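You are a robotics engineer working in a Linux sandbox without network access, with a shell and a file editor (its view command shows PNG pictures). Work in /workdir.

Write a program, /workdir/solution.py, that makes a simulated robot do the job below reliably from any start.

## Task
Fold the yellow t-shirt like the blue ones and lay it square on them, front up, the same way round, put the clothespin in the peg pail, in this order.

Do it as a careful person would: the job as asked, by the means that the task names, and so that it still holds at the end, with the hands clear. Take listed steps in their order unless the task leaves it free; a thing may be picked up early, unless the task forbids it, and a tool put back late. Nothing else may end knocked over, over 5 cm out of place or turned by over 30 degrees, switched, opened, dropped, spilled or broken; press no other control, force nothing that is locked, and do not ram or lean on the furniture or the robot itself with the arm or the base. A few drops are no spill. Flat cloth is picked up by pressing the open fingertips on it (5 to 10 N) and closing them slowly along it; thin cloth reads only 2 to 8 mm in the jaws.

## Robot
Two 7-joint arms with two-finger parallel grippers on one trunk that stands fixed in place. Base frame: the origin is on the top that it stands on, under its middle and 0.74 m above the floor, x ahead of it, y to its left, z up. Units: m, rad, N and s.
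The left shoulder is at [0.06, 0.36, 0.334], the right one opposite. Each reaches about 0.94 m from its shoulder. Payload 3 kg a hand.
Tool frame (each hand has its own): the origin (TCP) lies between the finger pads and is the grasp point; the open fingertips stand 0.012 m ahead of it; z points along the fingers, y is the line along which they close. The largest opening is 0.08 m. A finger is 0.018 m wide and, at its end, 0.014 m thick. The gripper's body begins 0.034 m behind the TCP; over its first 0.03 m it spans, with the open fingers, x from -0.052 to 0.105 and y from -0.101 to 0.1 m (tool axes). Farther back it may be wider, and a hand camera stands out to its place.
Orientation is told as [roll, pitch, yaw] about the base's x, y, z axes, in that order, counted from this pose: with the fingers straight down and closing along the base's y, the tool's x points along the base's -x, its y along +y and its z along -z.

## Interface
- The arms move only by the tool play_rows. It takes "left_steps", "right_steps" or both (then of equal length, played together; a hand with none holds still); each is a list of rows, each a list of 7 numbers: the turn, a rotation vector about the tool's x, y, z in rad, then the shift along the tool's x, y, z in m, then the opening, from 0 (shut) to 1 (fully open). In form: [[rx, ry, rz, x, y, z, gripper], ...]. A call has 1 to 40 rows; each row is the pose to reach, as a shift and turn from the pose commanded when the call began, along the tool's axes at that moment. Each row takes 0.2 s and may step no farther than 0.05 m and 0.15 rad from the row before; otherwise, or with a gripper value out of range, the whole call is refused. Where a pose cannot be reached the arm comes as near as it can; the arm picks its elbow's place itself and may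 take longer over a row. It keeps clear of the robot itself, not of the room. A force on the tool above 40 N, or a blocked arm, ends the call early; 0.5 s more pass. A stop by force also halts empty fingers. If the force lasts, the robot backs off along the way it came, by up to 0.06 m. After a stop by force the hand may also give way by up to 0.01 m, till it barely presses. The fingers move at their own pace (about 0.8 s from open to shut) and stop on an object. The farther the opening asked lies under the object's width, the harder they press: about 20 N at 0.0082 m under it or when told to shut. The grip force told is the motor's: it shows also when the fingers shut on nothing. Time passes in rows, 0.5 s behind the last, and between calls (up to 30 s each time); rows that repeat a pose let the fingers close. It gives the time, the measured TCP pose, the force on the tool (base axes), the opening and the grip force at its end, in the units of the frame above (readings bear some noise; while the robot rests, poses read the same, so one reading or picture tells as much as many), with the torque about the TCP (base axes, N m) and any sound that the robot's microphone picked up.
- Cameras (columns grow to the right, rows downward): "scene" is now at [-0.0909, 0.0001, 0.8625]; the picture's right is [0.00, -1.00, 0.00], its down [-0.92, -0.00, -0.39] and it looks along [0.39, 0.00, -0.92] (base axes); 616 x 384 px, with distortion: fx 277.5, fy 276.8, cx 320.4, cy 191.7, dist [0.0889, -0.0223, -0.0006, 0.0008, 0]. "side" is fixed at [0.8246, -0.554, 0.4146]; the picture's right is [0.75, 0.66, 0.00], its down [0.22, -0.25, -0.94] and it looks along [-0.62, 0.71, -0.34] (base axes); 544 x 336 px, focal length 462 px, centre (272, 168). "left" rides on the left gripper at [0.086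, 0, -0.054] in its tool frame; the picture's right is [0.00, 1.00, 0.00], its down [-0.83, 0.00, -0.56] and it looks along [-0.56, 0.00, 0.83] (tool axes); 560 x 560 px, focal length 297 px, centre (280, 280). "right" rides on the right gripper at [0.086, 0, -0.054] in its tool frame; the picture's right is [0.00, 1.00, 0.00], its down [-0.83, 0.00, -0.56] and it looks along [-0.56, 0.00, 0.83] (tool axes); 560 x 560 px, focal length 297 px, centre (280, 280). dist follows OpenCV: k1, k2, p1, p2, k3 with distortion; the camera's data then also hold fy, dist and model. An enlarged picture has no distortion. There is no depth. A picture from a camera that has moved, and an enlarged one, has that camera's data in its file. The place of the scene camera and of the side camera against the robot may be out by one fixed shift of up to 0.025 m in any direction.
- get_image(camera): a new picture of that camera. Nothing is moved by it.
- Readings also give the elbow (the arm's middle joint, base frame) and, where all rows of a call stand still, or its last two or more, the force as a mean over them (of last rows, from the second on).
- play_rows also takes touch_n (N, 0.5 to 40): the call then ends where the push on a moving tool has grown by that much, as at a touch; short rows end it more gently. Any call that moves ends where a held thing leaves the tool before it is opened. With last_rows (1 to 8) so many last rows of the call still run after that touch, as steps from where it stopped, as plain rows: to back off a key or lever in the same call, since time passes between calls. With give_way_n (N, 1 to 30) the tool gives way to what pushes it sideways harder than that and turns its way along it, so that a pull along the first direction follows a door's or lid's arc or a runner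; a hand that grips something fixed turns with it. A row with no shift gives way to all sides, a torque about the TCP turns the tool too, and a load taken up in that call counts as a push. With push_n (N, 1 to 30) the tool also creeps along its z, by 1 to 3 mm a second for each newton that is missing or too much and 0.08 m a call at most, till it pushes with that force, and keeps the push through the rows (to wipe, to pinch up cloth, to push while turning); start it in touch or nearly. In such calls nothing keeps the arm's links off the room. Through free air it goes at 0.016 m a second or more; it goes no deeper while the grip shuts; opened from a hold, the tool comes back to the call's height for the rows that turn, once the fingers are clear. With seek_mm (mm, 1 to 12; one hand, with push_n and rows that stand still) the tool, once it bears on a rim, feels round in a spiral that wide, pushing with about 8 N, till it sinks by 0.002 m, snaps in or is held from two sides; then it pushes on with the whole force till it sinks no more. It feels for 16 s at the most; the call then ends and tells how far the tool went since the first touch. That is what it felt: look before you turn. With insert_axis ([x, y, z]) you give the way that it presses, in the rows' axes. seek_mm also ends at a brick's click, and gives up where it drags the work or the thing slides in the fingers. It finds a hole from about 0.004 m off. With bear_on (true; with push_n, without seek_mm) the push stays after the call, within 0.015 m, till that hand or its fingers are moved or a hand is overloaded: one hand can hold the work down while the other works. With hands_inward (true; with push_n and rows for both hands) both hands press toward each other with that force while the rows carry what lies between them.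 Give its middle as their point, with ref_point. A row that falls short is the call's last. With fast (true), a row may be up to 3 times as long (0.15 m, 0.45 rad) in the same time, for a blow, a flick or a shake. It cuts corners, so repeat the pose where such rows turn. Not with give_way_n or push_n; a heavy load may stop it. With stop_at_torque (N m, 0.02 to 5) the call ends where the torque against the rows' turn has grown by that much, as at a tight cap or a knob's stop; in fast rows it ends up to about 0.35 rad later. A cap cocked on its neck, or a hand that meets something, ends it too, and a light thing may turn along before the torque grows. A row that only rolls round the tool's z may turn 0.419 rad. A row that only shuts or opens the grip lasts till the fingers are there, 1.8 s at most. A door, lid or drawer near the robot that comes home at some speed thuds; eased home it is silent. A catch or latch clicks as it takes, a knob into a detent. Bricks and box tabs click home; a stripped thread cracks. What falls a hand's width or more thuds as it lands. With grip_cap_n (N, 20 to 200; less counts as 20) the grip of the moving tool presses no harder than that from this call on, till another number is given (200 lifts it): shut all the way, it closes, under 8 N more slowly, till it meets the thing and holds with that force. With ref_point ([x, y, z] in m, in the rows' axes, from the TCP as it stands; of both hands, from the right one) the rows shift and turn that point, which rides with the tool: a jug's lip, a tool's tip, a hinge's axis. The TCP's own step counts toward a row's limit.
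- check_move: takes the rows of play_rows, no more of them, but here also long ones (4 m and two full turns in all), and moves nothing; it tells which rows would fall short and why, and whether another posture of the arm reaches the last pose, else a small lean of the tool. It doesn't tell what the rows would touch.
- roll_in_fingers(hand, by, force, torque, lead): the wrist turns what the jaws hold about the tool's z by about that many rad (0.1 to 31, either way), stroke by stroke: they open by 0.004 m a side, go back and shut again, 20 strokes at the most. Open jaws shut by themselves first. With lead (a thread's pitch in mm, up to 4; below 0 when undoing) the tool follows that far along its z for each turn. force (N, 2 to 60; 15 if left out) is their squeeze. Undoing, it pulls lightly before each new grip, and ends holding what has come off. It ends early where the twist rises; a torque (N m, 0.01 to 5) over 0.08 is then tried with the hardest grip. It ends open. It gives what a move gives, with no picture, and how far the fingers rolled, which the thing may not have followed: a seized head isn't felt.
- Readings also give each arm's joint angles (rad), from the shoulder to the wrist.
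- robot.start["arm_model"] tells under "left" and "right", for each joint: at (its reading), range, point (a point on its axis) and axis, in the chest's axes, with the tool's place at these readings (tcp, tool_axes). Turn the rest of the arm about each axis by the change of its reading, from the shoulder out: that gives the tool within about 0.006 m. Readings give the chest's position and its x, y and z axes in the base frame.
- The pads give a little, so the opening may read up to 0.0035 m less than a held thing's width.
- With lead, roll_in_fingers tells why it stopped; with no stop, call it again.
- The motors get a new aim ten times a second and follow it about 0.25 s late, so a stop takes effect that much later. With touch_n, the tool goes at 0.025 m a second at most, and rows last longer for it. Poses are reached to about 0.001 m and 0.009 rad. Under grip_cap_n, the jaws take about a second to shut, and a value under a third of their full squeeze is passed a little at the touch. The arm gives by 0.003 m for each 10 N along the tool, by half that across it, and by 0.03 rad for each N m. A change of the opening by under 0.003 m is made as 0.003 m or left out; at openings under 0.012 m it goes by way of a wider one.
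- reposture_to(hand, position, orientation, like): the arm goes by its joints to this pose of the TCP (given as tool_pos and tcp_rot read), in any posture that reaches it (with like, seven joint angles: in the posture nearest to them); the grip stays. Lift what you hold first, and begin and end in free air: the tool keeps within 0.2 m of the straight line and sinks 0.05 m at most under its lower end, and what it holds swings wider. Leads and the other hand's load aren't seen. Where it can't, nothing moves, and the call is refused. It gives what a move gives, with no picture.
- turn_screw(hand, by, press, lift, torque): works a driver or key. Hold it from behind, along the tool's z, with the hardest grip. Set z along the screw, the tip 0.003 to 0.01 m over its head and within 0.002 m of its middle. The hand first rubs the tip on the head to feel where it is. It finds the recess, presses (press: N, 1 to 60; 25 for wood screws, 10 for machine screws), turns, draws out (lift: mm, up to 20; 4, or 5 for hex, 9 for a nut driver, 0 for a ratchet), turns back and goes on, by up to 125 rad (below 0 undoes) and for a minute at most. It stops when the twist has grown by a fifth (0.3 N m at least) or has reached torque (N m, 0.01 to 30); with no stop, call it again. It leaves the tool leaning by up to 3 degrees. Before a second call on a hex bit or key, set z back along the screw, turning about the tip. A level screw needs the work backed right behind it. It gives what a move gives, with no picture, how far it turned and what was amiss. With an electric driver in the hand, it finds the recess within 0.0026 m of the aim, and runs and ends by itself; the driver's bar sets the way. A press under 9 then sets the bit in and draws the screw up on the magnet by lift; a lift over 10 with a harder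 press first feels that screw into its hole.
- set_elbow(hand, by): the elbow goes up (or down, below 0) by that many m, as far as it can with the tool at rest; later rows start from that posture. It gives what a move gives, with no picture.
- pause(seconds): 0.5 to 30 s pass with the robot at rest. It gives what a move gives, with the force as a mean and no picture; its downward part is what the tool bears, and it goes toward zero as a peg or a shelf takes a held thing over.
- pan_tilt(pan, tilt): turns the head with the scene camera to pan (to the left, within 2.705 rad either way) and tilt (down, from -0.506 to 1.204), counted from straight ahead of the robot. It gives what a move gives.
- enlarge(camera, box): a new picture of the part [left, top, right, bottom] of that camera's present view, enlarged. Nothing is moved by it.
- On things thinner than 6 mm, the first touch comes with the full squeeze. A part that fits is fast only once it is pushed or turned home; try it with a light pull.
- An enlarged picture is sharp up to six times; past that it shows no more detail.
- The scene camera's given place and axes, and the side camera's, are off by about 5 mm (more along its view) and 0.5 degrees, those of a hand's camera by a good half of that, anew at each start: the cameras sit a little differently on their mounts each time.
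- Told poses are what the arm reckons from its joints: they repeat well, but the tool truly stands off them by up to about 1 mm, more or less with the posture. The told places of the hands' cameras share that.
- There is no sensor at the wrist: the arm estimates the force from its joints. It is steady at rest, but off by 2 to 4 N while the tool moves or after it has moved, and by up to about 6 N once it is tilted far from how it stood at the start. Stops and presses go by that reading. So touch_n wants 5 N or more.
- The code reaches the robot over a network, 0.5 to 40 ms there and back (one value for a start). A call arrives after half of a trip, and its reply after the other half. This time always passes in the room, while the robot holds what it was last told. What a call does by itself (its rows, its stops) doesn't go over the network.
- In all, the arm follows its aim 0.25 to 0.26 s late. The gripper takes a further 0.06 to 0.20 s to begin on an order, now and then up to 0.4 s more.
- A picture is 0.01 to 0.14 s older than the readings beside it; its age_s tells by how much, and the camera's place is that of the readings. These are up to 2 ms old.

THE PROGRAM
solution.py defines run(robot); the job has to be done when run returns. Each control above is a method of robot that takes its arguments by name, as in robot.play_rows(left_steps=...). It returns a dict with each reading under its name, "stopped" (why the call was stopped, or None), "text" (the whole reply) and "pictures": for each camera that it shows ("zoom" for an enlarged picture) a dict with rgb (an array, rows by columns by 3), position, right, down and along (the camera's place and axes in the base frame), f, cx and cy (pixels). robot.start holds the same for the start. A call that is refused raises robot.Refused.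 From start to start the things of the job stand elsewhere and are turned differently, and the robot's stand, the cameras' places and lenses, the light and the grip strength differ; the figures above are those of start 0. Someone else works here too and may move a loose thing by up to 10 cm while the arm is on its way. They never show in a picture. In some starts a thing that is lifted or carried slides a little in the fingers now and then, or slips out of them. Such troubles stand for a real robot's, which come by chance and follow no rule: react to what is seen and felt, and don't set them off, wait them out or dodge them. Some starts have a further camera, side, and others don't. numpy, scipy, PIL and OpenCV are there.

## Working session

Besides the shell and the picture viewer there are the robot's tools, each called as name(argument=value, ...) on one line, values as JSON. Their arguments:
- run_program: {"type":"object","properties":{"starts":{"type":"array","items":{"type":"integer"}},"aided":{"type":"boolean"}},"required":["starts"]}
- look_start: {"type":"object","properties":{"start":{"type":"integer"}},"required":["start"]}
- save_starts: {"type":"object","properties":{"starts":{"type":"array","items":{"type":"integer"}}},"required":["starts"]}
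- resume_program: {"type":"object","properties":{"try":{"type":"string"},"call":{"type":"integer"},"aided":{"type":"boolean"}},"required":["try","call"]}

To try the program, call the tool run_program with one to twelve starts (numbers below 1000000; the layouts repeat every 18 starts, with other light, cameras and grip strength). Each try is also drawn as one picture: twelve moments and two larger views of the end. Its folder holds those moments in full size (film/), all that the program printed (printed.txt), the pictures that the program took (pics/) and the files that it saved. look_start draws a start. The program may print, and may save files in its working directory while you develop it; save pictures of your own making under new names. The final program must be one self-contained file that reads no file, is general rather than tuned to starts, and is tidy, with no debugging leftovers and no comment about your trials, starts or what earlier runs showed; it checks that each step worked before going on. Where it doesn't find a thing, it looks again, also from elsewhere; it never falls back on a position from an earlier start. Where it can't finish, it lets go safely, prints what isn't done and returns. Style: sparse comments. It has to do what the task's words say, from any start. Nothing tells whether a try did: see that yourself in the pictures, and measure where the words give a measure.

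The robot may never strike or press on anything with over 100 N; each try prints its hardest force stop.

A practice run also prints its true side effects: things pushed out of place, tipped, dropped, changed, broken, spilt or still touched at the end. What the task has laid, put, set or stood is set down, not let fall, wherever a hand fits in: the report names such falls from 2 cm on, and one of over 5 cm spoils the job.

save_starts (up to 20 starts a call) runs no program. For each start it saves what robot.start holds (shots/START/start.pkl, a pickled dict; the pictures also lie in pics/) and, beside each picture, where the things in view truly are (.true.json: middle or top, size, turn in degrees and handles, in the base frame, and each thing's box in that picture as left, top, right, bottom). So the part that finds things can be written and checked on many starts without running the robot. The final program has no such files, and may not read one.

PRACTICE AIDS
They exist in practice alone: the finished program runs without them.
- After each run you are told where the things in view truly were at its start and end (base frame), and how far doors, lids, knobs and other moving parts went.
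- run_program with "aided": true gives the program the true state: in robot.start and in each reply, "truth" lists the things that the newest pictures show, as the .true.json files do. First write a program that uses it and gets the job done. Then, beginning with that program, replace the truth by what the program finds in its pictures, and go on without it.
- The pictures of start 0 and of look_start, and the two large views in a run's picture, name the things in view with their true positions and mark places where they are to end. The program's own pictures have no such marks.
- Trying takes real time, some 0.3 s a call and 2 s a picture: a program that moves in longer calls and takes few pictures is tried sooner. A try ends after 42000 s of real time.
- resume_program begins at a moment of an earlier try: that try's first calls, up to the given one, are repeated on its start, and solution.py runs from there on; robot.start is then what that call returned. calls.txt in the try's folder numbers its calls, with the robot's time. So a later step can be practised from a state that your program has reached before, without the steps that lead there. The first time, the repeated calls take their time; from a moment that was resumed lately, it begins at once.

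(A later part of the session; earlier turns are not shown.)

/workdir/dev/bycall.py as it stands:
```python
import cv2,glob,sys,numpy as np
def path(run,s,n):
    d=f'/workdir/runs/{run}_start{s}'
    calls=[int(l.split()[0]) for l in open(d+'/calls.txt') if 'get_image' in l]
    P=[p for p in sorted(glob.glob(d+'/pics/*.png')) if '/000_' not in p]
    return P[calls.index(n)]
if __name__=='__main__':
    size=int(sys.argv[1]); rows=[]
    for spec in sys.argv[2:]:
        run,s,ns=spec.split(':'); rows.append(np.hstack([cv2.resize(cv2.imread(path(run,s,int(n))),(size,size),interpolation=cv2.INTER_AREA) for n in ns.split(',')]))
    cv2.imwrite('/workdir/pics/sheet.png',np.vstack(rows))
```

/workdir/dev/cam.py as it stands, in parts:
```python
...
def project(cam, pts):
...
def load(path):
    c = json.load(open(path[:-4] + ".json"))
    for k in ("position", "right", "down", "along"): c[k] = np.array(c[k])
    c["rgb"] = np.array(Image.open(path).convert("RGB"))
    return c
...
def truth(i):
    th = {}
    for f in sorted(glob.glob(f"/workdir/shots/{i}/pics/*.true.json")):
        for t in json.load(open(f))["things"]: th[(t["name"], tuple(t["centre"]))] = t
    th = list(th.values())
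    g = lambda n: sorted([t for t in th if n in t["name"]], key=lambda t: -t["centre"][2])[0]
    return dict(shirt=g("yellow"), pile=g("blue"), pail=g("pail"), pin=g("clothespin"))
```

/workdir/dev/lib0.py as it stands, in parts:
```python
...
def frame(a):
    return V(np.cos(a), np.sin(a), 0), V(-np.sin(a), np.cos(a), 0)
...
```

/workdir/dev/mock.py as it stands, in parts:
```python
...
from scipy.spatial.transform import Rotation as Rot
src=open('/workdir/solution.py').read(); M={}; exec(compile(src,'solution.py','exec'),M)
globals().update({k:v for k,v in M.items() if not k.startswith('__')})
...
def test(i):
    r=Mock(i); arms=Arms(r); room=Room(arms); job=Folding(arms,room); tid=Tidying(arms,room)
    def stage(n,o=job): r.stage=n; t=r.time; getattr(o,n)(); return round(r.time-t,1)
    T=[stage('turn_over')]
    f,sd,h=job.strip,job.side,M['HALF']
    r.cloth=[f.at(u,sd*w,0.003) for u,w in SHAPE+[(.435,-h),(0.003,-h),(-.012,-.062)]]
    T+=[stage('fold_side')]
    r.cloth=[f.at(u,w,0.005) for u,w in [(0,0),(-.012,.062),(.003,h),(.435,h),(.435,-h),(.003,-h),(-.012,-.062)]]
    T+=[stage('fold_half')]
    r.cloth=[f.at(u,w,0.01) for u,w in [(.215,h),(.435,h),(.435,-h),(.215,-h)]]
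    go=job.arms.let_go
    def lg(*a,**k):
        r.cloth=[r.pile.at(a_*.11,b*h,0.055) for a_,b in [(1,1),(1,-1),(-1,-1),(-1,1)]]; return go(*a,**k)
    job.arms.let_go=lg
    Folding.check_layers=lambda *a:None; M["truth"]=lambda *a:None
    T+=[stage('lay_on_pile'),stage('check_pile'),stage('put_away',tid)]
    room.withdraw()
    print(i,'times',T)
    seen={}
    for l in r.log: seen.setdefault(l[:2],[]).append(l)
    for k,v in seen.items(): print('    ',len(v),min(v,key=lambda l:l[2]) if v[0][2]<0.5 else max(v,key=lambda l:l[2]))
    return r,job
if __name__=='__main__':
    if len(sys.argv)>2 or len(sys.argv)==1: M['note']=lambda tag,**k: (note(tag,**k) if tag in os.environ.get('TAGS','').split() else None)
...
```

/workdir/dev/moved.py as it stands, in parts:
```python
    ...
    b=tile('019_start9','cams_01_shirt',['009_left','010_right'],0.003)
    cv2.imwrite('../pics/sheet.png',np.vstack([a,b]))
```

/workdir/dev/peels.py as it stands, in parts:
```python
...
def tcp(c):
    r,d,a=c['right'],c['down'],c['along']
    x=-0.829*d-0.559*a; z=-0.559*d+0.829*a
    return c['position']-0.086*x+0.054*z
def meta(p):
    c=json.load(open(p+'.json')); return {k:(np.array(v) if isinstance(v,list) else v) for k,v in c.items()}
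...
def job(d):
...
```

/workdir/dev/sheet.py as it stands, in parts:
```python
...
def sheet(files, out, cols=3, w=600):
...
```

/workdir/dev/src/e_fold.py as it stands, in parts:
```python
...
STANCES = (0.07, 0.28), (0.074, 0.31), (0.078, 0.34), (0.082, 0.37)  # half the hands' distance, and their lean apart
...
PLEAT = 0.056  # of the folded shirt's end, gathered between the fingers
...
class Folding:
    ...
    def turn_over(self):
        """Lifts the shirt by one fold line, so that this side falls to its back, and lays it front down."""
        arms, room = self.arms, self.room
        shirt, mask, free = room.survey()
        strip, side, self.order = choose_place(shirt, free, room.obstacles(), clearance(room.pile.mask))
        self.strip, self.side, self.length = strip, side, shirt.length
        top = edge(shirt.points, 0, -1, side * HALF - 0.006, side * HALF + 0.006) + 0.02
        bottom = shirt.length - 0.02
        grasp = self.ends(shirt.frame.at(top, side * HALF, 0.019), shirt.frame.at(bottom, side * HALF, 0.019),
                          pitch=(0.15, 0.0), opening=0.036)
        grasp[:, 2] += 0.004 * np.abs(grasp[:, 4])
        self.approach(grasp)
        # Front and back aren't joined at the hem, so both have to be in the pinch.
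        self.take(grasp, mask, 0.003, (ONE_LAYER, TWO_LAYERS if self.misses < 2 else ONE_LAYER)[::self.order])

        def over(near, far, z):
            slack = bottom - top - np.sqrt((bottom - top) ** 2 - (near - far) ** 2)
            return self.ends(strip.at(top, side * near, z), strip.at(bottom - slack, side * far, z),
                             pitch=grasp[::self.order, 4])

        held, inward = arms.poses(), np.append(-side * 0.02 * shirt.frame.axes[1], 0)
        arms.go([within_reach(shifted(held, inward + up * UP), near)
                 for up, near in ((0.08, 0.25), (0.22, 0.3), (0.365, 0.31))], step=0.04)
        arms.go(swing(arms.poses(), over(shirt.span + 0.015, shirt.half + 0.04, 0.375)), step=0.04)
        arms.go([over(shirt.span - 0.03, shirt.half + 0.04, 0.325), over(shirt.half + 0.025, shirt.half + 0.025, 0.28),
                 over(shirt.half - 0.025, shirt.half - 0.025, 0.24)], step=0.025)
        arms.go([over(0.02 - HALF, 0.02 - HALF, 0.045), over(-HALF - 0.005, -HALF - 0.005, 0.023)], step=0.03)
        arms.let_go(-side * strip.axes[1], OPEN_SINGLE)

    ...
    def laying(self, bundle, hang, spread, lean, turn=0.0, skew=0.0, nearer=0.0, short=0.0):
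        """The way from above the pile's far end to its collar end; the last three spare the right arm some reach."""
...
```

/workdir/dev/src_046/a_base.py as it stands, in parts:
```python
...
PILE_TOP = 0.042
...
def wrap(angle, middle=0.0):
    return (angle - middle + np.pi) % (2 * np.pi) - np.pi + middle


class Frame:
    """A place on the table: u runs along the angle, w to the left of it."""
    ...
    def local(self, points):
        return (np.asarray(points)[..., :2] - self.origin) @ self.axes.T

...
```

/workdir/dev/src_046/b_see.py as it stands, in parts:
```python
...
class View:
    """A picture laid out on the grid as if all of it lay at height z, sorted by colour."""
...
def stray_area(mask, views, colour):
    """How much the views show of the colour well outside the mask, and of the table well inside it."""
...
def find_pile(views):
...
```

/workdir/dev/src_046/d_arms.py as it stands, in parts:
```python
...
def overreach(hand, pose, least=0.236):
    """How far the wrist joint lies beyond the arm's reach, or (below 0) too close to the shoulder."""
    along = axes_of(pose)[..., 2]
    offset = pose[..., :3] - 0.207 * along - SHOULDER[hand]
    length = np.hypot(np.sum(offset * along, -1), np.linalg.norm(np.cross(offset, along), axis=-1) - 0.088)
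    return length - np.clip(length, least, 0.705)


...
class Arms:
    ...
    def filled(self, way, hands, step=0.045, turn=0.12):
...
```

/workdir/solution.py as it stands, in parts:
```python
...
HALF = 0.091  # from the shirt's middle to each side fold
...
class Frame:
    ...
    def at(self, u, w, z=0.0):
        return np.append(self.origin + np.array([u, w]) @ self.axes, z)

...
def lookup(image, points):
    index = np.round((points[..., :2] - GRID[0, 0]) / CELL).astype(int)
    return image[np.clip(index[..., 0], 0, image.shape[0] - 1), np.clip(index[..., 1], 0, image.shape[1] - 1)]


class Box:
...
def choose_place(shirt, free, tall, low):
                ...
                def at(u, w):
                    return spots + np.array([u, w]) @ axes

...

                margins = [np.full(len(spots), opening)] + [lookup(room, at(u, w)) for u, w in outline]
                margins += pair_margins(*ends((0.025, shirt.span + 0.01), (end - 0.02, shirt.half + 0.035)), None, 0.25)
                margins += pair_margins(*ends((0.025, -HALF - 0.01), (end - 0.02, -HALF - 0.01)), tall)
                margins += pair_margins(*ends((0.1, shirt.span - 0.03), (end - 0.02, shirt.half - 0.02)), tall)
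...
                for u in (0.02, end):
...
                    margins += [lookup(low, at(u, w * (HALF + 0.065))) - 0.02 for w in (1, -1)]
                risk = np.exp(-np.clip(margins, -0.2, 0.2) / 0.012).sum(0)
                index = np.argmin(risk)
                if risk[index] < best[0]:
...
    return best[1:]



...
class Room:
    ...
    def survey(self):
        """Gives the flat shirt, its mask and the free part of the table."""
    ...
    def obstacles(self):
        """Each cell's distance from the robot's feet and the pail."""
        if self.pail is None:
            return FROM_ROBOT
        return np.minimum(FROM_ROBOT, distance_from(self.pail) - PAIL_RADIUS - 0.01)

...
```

View /workdir/pics/sheet.png

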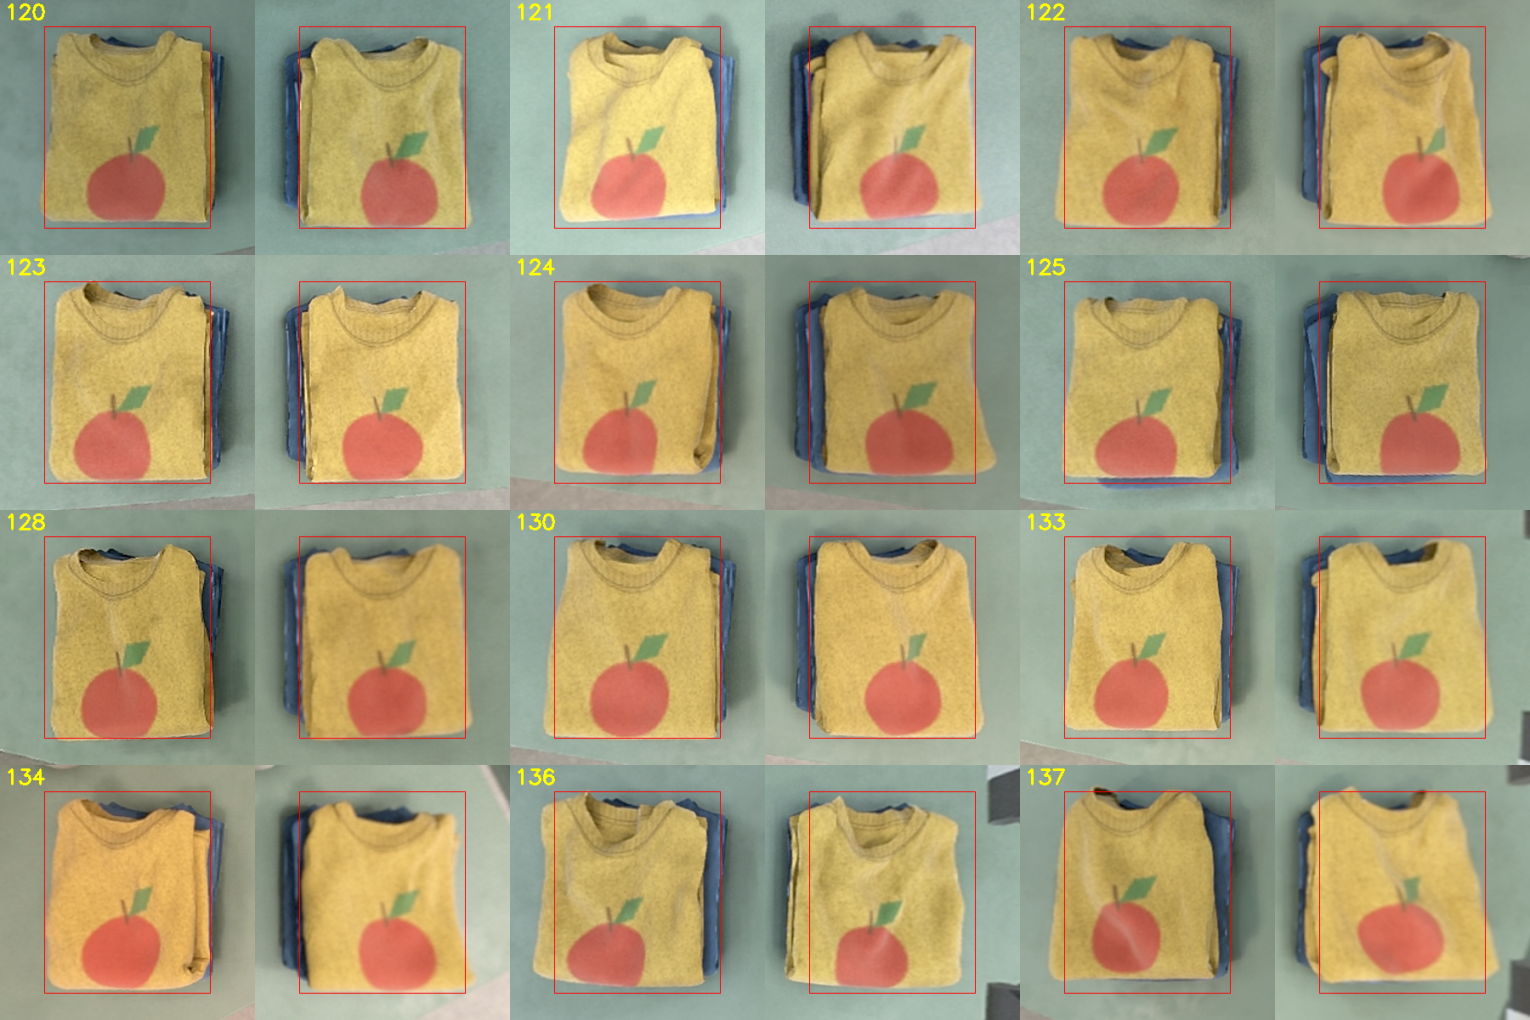

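```bash
cd /workdir/dev; cat > layparams2.py <<'E'
from moved import *
import cam as C, types
for i in (7,10,11):
    b=C.truth(i)['pile']; f=Frame(b['centre'],np.radians(b['yaw']-90))
    room=types.SimpleNamespace(pile=types.SimpleNamespace(frame=f)); job=Folding(None,room); bundle=types.SimpleNamespace(length=0.22,width=0.18)
    hang=0.11+0.113-PLEAT+0.015
    w=job.laying(bundle,hang,0.07,0.28); print(i,'over',overreach('right',w[:,1]).round(3).tolist(),'roll',w[:,1,3].round(2).tolist(),'pitch',w[:,1,4].round(2).tolist())
    for st in STANCES:
        tries=sorted(itertools.product((0,0.1,0.2,0.3),(0,0.004,0.008,0.012,0.016),(0,0.008,0.016)),key=lambda one:one@np.array([1,22,15]))
        ways=[job.laying(bundle,hang,*st,0,*one) for one in tries]; be=np.array([overreach('right',w[1:,1]).max() for w in ways])
        k=np.flatnonzero(be<be.min()+0.003)[0]; print('   ',st,tries[k],round(be[k],4))
E
python layparams2.py | sed 's/np.float64//g'; for f in ../runs/0[23]*_start*/log.txt; do grep "## plan3" $f | tail -1; done | cut -d' ' -f3,4 | sort | uniq -c; python - <<'E'
from bycall import *
import json
from moved import *
from peels import tcp,meta
import cam as C
for s in (136,137):
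    b=C.truth(s%18)['pile']; f=Frame(b['centre'],np.radians(b['yaw']-90))
    P=[p[:-4] for p in sorted(glob.glob(f'../runs/046_start{s}/pics/*.png')) if '/000_' not in p and 'scene' not in p]
    for p in P:
        t=tcp(meta(p))
        if 0.12<t[2]<0.3 and np.linalg.norm(f.local(t))<0.2: print(s,p[-9:],f.local(t).round(3),round(t[2],3))
    for a,c in zip(P,P[1:]):
        t=tcp(meta(a))
        if 'left' in a and abs(t[2]-0.35)<0.01 and np.linalg.norm(f.local(t))<0.25:
            try: q=find_pile([View(load(x),PILE_TOP-0.004) for x in (a,c)]); print('  pile seen at',f.local(q.frame.origin).round(4),np.degrees(wrap(q.frame.angle-f.angle)).round(1))
            except Failed: pass
E
```

```text
7 over [0.015, 0.016, 0.008, 0.0, 0.002, 0.006] roll [-0.3, -0.3, -0.2, -0.1, -0.1, -0.1] pitch [-0.85, -0.85, -0.85, -0.83, -0.83, -0.81]
    (0.07, 0.28) (0.1, 0.004, 0) 0.0026
    (0.074, 0.31) (0.1, 0, 0) 0.0026
    (0.078, 0.34) (0.1, 0, 0) 0.0001
    (0.082, 0.37) (0, 0.004, 0) 0.0007
10 over [0.0, 0.0, 0.0, 0.0, 0.01, 0.025] roll [0.0, 0.0, 0.0, 0.1, 0.3, 0.3] pitch [-0.36, -0.32, -0.39, -0.53, -0.79, -0.77]
    (0.07, 0.28) (0, 0.016, 0.016) 0.0025
    (0.074, 0.31) (0, 0.016, 0.008) 0.0027
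    (0.078, 0.34) (0, 0.016, 0) 0.0026
    (0.082, 0.37) (0, 0.016, 0) 0.0002
11 over [0.043, 0.045, 0.031, 0.014, 0.008, 0.011] roll [-0.4, -0.3, -0.3, -0.2, -0.2, -0.1] pitch [-0.85, -0.85, -0.85, -0.85, -0.81, -0.81]
    (0.07, 0.28) (0.2, 0.012, 0) 0.0004
    (0.074, 0.31) (0.2, 0.008, 0) 0.0007
    (0.078, 0.34) (0.2, 0.004, 0) 0.0009
    (0.082, 0.37) (0.2, 0, 0) 0.0011
     53 stance=(0.07, 0.28)
136 /092_left [0.103 0.07 ] 0.268
136 093_right [ 0.108 -0.07 ] 0.267
136 /096_left [0.013 0.052] 0.151
136 097_right [ 0.018 -0.088] 0.149
  pile seen at [-0.0017 -0.0088] -0.1
137 /092_left [0.099 0.038] 0.281
137 093_right [ 0.1   -0.101] 0.279
137 /096_left [0.019 0.046] 0.171
137 097_right [ 0.012 -0.093] 0.153
137 /102_left [0.016 0.041] 0.177
137 103_right [ 0.017 -0.095] 0.152
137 /108_left [0.011 0.042] 0.176
137 109_right [ 0.021 -0.093] 0.153
  pile seen at [ 0.0015 -0.0045] -0.1
```

```bash
cd /workdir/dev; python - <<'E'
from bycall import *
from moved import *
from peels import tcp
import cam as C
b=C.truth(17)['pile']; f=Frame(b['centre'],np.radians(b['yaw']-90)); T=[]
def rect(c,f,z,R=0.19,N=250):
    s=np.linspace(-R,R,N); P=f.origin+s[:,None,None]*f.axes[0]+s[None,:,None]*f.axes[1]
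    im=cv2.remap(c['rgb'],project(c,np.dstack([P,np.full(P.shape[:2],z)])),None,cv2.INTER_CUBIC)[...,::-1].copy()
    im=np.clip(255*(im/255.)**0.7,0,255).astype(np.uint8)
    k=lambda v:int(round((v+R)/(2*R)*(N-1)))
    cv2.rectangle(im,(k(-0.0945),k(-0.1145)),(k(0.0945),k(0.1145)),(0,0,255),1); return im
for n in (5,21,37,54,55,60,77,78,81,82,86,87):
    c=load(path('046',125,n)[:-4]); im=rect(c,f,0.04); cv2.putText(im,str(n),(4,18),0,0.6,(0,255,255),2); T.append(im)
cv2.imwrite('../pics/sheet.png',np.vstack([np.hstack(T[:6]),np.hstack(T[6:])]))
E
```

```text
(no output)
```

View /workdir/pics/sheet.png

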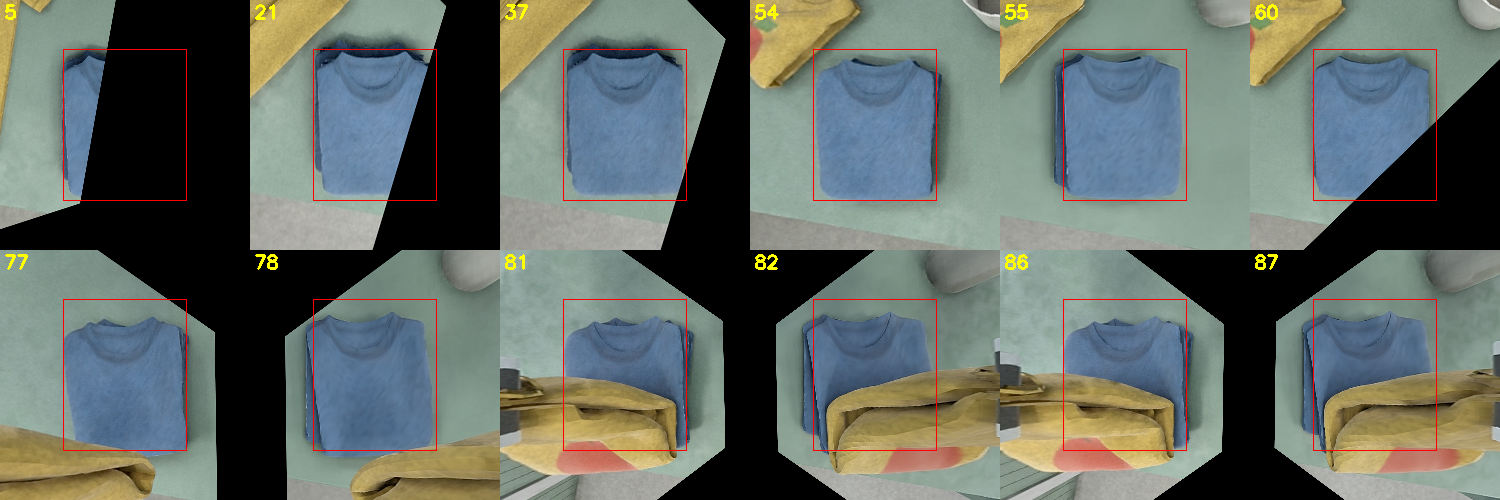

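```bash
cd /workdir/dev; cat > pileclear.py <<'E'
import sys,io,contextlib,numpy as np
from multiprocessing import Pool
src=open('mock.py').read().replace("if __name__=='__main__':","if 0:")
G={}; exec(src,G); M=G['M']
def job(i):
    worst={}; orig=M['Arms'].go; cp=M['choose_place']; info=[]
    def go(arms,way,hands=M['HANDS'],step=0.045,**k):
        r=arms.robot
        if r.stage in ('turn_over','fold_side','fold_half','lay_on_pile') and not getattr(r,'laying',0):
            for poses in arms.filled(way,hands,0.01):
                for h,p in zip(hands,poses):
                    P=p[:3]+np.vstack([M['BODY'],M['FINGERS']])@M['axes_of'](p).T; P=P[P[:,2]<0.05]
                    if len(P):
                        d=np.linalg.norm(np.maximum(np.abs(r.pile.local(P))-[0.1145,0.0945],0),axis=1)+np.minimum((np.abs(r.pile.local(P))-[0.1145,0.0945]).max(1),0)
                        worst[r.stage]=min(worst.get(r.stage,9),d.min())
        return orig(arms,way,hands,step,**k)
    wd=M['Folding'].way_down
    def w(self,*a): self.arms.robot.laying=1; return wd(self,*a)
    M['Arms'].go=go; M['Folding'].way_down=w; M['Tidying'].put_away=lambda s:None
    with contextlib.redirect_stdout(io.StringIO()) as out: r,j=G['test'](i)
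    return '%d %s at %s %.0f side %d order %d %s'%(i,[round(float(v),3) for v in worst.values()],j.strip.origin.round(3),np.degrees(j.strip.angle),j.side,j.order,[l[:3] for l in r.log if l[0]!='lay_on_pile'][:1])
with Pool(8,maxtasksperchild=1) as p:
    for l in p.imap(job,range(18)): print(l)
E
python pileclear.py
```

```text
0 [0.02, 0.16, -0.007, -0.005] at [ 0.61  -0.219] 145 side 1 order -1 []
1 [0.033, 0.145, -0.023, -0.023] at [ 0.6   -0.209] 145 side 1 order -1 []
2 [0.097, 0.116, -0.041, 0.387] at [0.591 0.179] -140 side -1 order 1 []
3 [0.02, 0.16, -0.006, 0.001] at [ 0.591 -0.189] 140 side 1 order -1 []
4 [0.138, 0.278, 0.107, 0.109] at [ 0.6   -0.189] 145 side 1 order -1 []
5 [0.092, 0.228, 0.057, 0.061] at [ 0.61  -0.209] 145 side 1 order -1 []
6 [0.042, 0.175, 0.004, 0.01] at [ 0.6   -0.219] 145 side 1 order -1 []
7 [0.139, 0.163, 0.004, 0.435] at [0.601 0.179] -140 side -1 order 1 []
8 [0.094, 0.235, 0.063, 0.065] at [ 0.6   -0.189] 145 side 1 order -1 []
9 [-0.043, 0.012, -0.047, 0.28] at [0.479 0.221] -120 side 1 order 1 []
10 [0.124, 0.141, -0.036, 0.394] at [0.601 0.179] -140 side -1 order 1 []
11 [0.165, 0.155, 0.014, 0.428] at [0.601 0.179] -140 side -1 order 1 []
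12 [0.08, 0.211, 0.043, 0.048] at [ 0.591 -0.199] 140 side 1 order -1 []
13 [0.039, 0.119, -0.029, 0.385] at [0.601 0.179] -140 side -1 order 1 []
14 [0.026, 0.143, -0.02, -0.012] at [ 0.6   -0.189] 145 side 1 order -1 []
15 [0.045, 0.123, -0.052, 0.39] at [0.601 0.179] -140 side -1 order 1 []
16 [0.104, 0.152, -0.023, 0.416] at [0.601 0.179] -140 side -1 order 1 []
17 [0.028, 0.126, -0.043, -0.028] at [ 0.6   -0.169] 145 side 1 order -1 []
```

```bash
cd /workdir/dev; cat > remeasure.py <<'E'
from moved import *
from peels import tcp,meta
import cam as C, sys
from multiprocessing import Pool
END={125:((0.501,0.224),105),121:((0.677,0.32),29),123:((0.673,0.3),41)}
def job(d):
    s=int(d.split('start')[-1]); b=C.truth(s%18)['pile']; c,y=END.get(s,(b['centre'],b['yaw'])); f=Frame(c,np.radians(y-90))
    P=[p[:-4] for p in sorted(glob.glob(d+'/pics/*.png')) if '/000_' not in p and 'scene' not in p]
    pairs=[(a,c) for a,c in zip(P,P[1:]) if 'left' in a and 'right' in c]
    k=next(i for i,(a,c) in enumerate(pairs) if i>8 and 0.25<tcp(meta(a))[2]<0.3 and np.linalg.norm(f.local(tcp(meta(a))))<0.2)
    V=lambda pr:[View(load(x),PILE_TOP-0.004) for x in pr]
    q0=find_pile(V(pairs[k-4])); v=V(pairs[k]); q1=find_pile(v)
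    D=lambda q:'%+.3f %+.3f %+.1f (%.3f %.3f)'%(*f.local(q.frame.origin),np.degrees(wrap(q.frame.angle-f.angle)),q.length,q.width)
    dc=(q1.corners-q0.corners)@q0.frame.axes.T
    return '%d before %s above %s collar corners %.3f all %.3f stray %.1f'%(s,D(q0),D(q1),np.linalg.norm(dc[:2],axis=1).max(),np.linalg.norm(dc,axis=1).max(),1e4*stray_area(q0.mask,v,'blue'))
with Pool(8) as p:
    for l in p.imap(job,sorted(glob.glob('../runs/046_start*'))): print(l)
E
python remeasure.py
```

```text
120 before +0.005 -0.002 +0.2 (0.212 0.187) above +0.009 -0.002 +1.0 (0.210 0.183) collar corners 0.007 all 0.007 stray 0.0
121 before +0.004 -0.005 -0.2 (0.210 0.186) above +0.008 -0.005 -0.8 (0.205 0.181) collar corners 0.008 all 0.008 stray 0.0
122 before +0.001 -0.007 -0.7 (0.211 0.185) above +0.004 -0.007 +0.4 (0.203 0.184) collar corners 0.009 all 0.009 stray 0.0
123 before +0.002 -0.001 -0.7 (0.210 0.185) above +0.006 +0.001 +0.1 (0.204 0.182) collar corners 0.008 all 0.008 stray 0.0
124 before +0.003 -0.002 +0.0 (0.216 0.189) above +0.015 +0.000 +1.9 (0.190 0.177) collar corners 0.029 all 0.029 stray 0.0
125 before -0.004 -0.005 -5.8 (0.213 0.188) above +0.008 -0.006 -2.6 (0.208 0.186) collar corners 0.021 all 0.021 stray 0.3
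128 before +0.004 -0.003 -0.2 (0.213 0.188) above +0.008 +0.001 +0.8 (0.209 0.177) collar corners 0.010 all 0.011 stray 0.0
130 before +0.000 -0.001 -0.3 (0.213 0.188) above -0.006 +0.006 -7.7 (0.199 0.182) collar corners 0.025 all 0.026 stray 0.0
133 before +0.001 -0.002 -0.3 (0.210 0.183) above +0.010 +0.001 -0.5 (0.197 0.171) collar corners 0.019 all 0.019 stray 0.0
134 before +0.004 -0.004 -0.5 (0.211 0.186) above +0.007 -0.003 -0.3 (0.207 0.184) collar corners 0.006 all 0.006 stray 0.0
136 before -0.002 -0.009 -0.1 (0.209 0.184) above -0.004 -0.005 +0.6 (0.190 0.183) collar corners 0.008 all 0.014 stray 0.0
137 before +0.002 -0.004 -0.1 (0.212 0.185) above +0.007 -0.001 -0.1 (0.205 0.175) collar corners 0.012 all 0.012 stray 0.0
```

```bash
cd /workdir/dev; cat > plantest.py <<'E'
import sys,io,contextlib,numpy as np,cam as C
from multiprocessing import Pool
base=open('/workdir/solution.py').read()
base=base.replace("best = (risk[index], Frame(spots[index], angle), side, order)","best = (risk[index], Frame(spots[index], angle), side, order); INFO[:] = np.array(margins)[:, index]")+"\nINFO=[]\n"
OLD="margins += [lookup(low, at(u, w * (HALF + 0.065))) - 0.02 for w in (1, -1)]"
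def job(i):
    out=[]
    for extra in (0,0.02,0.04):
        open(f'/tmp/s{i}.py','w').write(base.replace(OLD,OLD.replace('- 0.02',f'- 0.02 - {extra} * (u > 0.1)')))
        G={}; exec(open('mock.py').read().replace("if __name__=='__main__':","if 0:").replace("'/workdir/solution.py'",repr(f'/tmp/s{i}.py')),G); M=G['M']
        r=G['Mock'](i); arms=M['Arms'](r); room=M['Room'](arms); shirt,mask,free=room.survey()
        f,side,order=M['choose_place'](shirt,free,room.obstacles(),M['clearance'](room.pile.mask)); m=np.array(M['INFO']); n=len(m)
        pile=min(m[-2:])+extra; rest=m[:-2]; k=np.argsort(rest)[:2]
        out.append('%.2f %.2f %.0f s%d pile %+.3f rest %s %s'%(*f.origin,np.degrees(f.angle),side,pile,rest[k].round(3).tolist(),k.tolist()))
    return '%2d '%i+' | '.join(out)
with Pool(8) as p:
    for l in p.imap(job,(0,1,3,6,9,14,17)): print(l)
E
python plantest.py
```

```text
 0 0.61 -0.22 145 s1 pile +0.016 rest [0.001, 0.001] [54, 70] | 0.62 -0.20 150 s1 pile +0.039 rest [-0.006, 0.0] [50, 28] | 0.62 -0.20 150 s1 pile +0.039 rest [-0.006, 0.0] [50, 28]
 1 0.60 -0.21 145 s1 pile +0.031 rest [0.007, 0.01] [50, 1] | 0.60 -0.21 145 s1 pile +0.031 rest [0.007, 0.01] [50, 1] | 0.61 -0.18 150 s1 pile +0.052 rest [0.005, 0.006] [50, 1]
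 3 0.59 -0.19 140 s1 pile +0.020 rest [0.015, 0.02] [0, 1] | 0.60 -0.18 145 s1 pile +0.046 rest [0.013, 0.015] [40, 0] | 0.61 -0.16 150 s1 pile +0.069 rest [0.011, 0.012] [40, 1]
 6 0.60 -0.22 145 s1 pile +0.020 rest [-0.001, 0.009] [50, 54] | 0.62 -0.19 150 s1 pile +0.022 rest [0.002, 0.002] [1, 50] | 0.62 -0.16 155 s1 pile +0.042 rest [-0.004, 0.005] [50, 28]
 9 0.48 0.22 -120 s1 pile +0.372 rest [-0.0, 0.013] [0, 1] | 0.48 0.22 -120 s1 pile +0.372 rest [-0.0, 0.013] [0, 1] | 0.48 0.22 -120 s1 pile +0.372 rest [-0.0, 0.013] [0, 1]
14 0.60 -0.19 145 s1 pile +0.030 rest [0.014, 0.016] [40, 1] | 0.60 -0.19 145 s1 pile +0.030 rest [0.014, 0.016] [40, 1] | 0.61 -0.16 150 s1 pile +0.052 rest [0.01, 0.011] [1, 40]
17 0.60 -0.17 145 s1 pile +0.028 rest [0.005, 0.014] [0, 1] | 0.60 -0.18 145 s1 pile +0.029 rest [0.005, 0.014] [0, 1] | 0.61 -0.16 150 s1 pile +0.052 rest [0.005, 0.01] [0, 1]
```

```bash
cd /workdir/dev; cat > plantest.py <<'E'
import sys,io,contextlib,numpy as np,cam as C
from multiprocessing import Pool
base=open('/workdir/solution.py').read()
base=base.replace("best = (risk[index], Frame(spots[index], angle), side, order)","best = (risk[index], Frame(spots[index], angle), side, order); INFO[:] = np.array(margins)[:, index]")+"\nINFO=[]\n"
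OLD="                    margins += [lookup(low, at(u, w * (HALF + 0.065))) - 0.02 for w in (1, -1)]\n"
NEW=OLD+"                margins += [lookup(low, at(end - 0.08, w * 0.18)) + SLACK for w in (1, -1)]\n"
def job(i):
    out=[]
    for slack in (1,0.0,-0.01):
        open(f'/tmp/s{i}.py','w').write(base.replace(OLD,NEW.replace('SLACK',str(slack))))
        G={}; exec(open('mock.py').read().replace("if __name__=='__main__':","if 0:").replace("'/workdir/solution.py'",repr(f'/tmp/s{i}.py')),G); M=G['M']
        r=G['Mock'](i); arms=M['Arms'](r); room=M['Room'](arms); shirt,mask,free=room.survey(); low=M['clearance'](room.pile.mask)
        f,side,order=M['choose_place'](shirt,free,room.obstacles(),low); m=np.array(M['INFO']); n=len(m)
        pile=min(M['lookup'](low,f.at(shirt.length-0.08,w*0.18)) for w in (1,-1)); rest=m[1:-2]; k=np.argsort(rest)[:2]
        out.append('%.2f %.2f %.0f s%d pile %+.3f rest %s %s'%(*f.origin,np.degrees(f.angle),side,pile,rest[k].round(3).tolist(),(k+1).tolist()))
    return '%2d '%i+' | '.join(out)
with Pool(8) as p:
    for l in p.imap(job,(0,1,3,6,14,17)): print(l)
E
python plantest.py; grep -n "margins" ../solution.py | sed -n 6,20p | cut -c1-140
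```

```text
 0 0.61 -0.22 145 s1 pile +0.028 rest [0.001, 0.001] [54, 70] | 0.61 -0.22 145 s1 pile +0.028 rest [0.001, 0.001] [54, 70] | 0.61 -0.22 145 s1 pile +0.028 rest [0.001, 0.001] [54, 70]
 1 0.60 -0.21 145 s1 pile -0.018 rest [0.007, 0.01] [50, 1] | 0.62 -0.15 155 s1 pile +0.012 rest [0.004, 0.005] [1, 50] | 0.62 -0.15 155 s1 pile +0.012 rest [0.004, 0.005] [1, 50]
 3 0.59 -0.19 140 s1 pile +0.026 rest [0.02, 0.02] [1, 80] | 0.59 -0.20 140 s1 pile +0.036 rest [0.018, 0.02] [54, 1] | 0.59 -0.20 140 s1 pile +0.036 rest [0.018, 0.02] [54, 1]
 6 0.60 -0.22 145 s1 pile +0.066 rest [-0.001, 0.009] [50, 54] | 0.60 -0.22 145 s1 pile +0.066 rest [-0.001, 0.009] [50, 54] | 0.60 -0.22 145 s1 pile +0.066 rest [-0.001, 0.009] [50, 54]
14 0.60 -0.19 145 s1 pile -0.007 rest [0.014, 0.016] [40, 1] | 0.58 -0.22 140 s1 pile +0.012 rest [0.011, 0.014] [40, 54] | 0.58 -0.23 140 s1 pile +0.022 rest [0.007, 0.011] [54, 40]
17 0.60 -0.17 145 s1 pile -0.026 rest [0.014, 0.015] [1, 40] | 0.62 -0.14 155 s1 pile +0.014 rest [0.01, 0.013] [1, 50] | 0.62 -0.14 155 s1 pile +0.014 rest [0.01, 0.013] [1, 50]
342:            opening = min(pair_margins(*first, tall, nearest=0.2))
355:                margins = [np.full(len(spots), opening)] + [lookup(room, at(u, w)) for u, w in outline]
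356:                margins += pair_margins(*ends((0.025, shirt.span + 0.01), (end - 0.02, shirt.half + 0.035)), None, 0.25)
357:                margins += pair_margins(*ends((0.025, -HALF - 0.01), (end - 0.02, -HALF - 0.01)), tall)
358:                margins += pair_margins(*ends((0.1, shirt.span - 0.03), (end - 0.02, shirt.half - 0.02)), tall)
359:                margins += pair_margins(*across(0.85 * end), nearest=0.3)
361:                    margins += pair_margins(*across(u), tall, farthest=0.765)
362:                    margins += [lookup(low, at(u, w * (HALF + 0.065))) - 0.02 for w in (1, -1)]
363:                risk = np.exp(-np.clip(margins, -0.2, 0.2) / 0.012).sum(0)
```

```bash
cd /workdir; ls; ls dev dev/src; cmp solution.py dev/final_046.py && echo same; wc solution.py; diff -r dev/src dev/src_046 && echo srcsame
```

```text
__pycache__
dev
pics
runs
shots
solution.py
start0
dev:
ba.py
bycall.py
cam.py
colors.py
dry.py
e1.py
e2.py
e3.py
e4.py
e5.py
e6.py
final.py
final_046.py
grips.py
grips2.py
hang.pkl
hang.py
hang2.py
hang3.py
joints.py
layers.pkl
layers.py
layers2.py
layers3.py
layparams.py
layparams2.py
lg.sh
lib0.py
mk.sh
mock.py
moved.py
movedtest.py
old
paildbg.py
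pailtest.py
pailtest2.py
peels.pkl
peels.py
pileclear.py
plantest.py
probe_layers.py
probe_moved.py
probe_pail.py
probe_park.py
probe_pinch.py
probe_reach.py
probe_roll.py
probe_slide.py
remeasure.py
samecalls.py
sheet.py
src
src_021
src_022
src_023
src_024
src_027
src_034
src_040
src_046
t_chroma.py
t_pile.py
t_plan.py
t_see.py
t_table.py
tiles.py
truebox.py
truebox2.py
variants.py
verify.py
zoomend.py

dev/src:
a_base.py
b_see.py
c_plan.py
d_arms.py
d_room.py
e_fold.py
f_pin.py
y_debug.py
z_run.py
same
 1274  7775 63521 solution.py
srcsame
```

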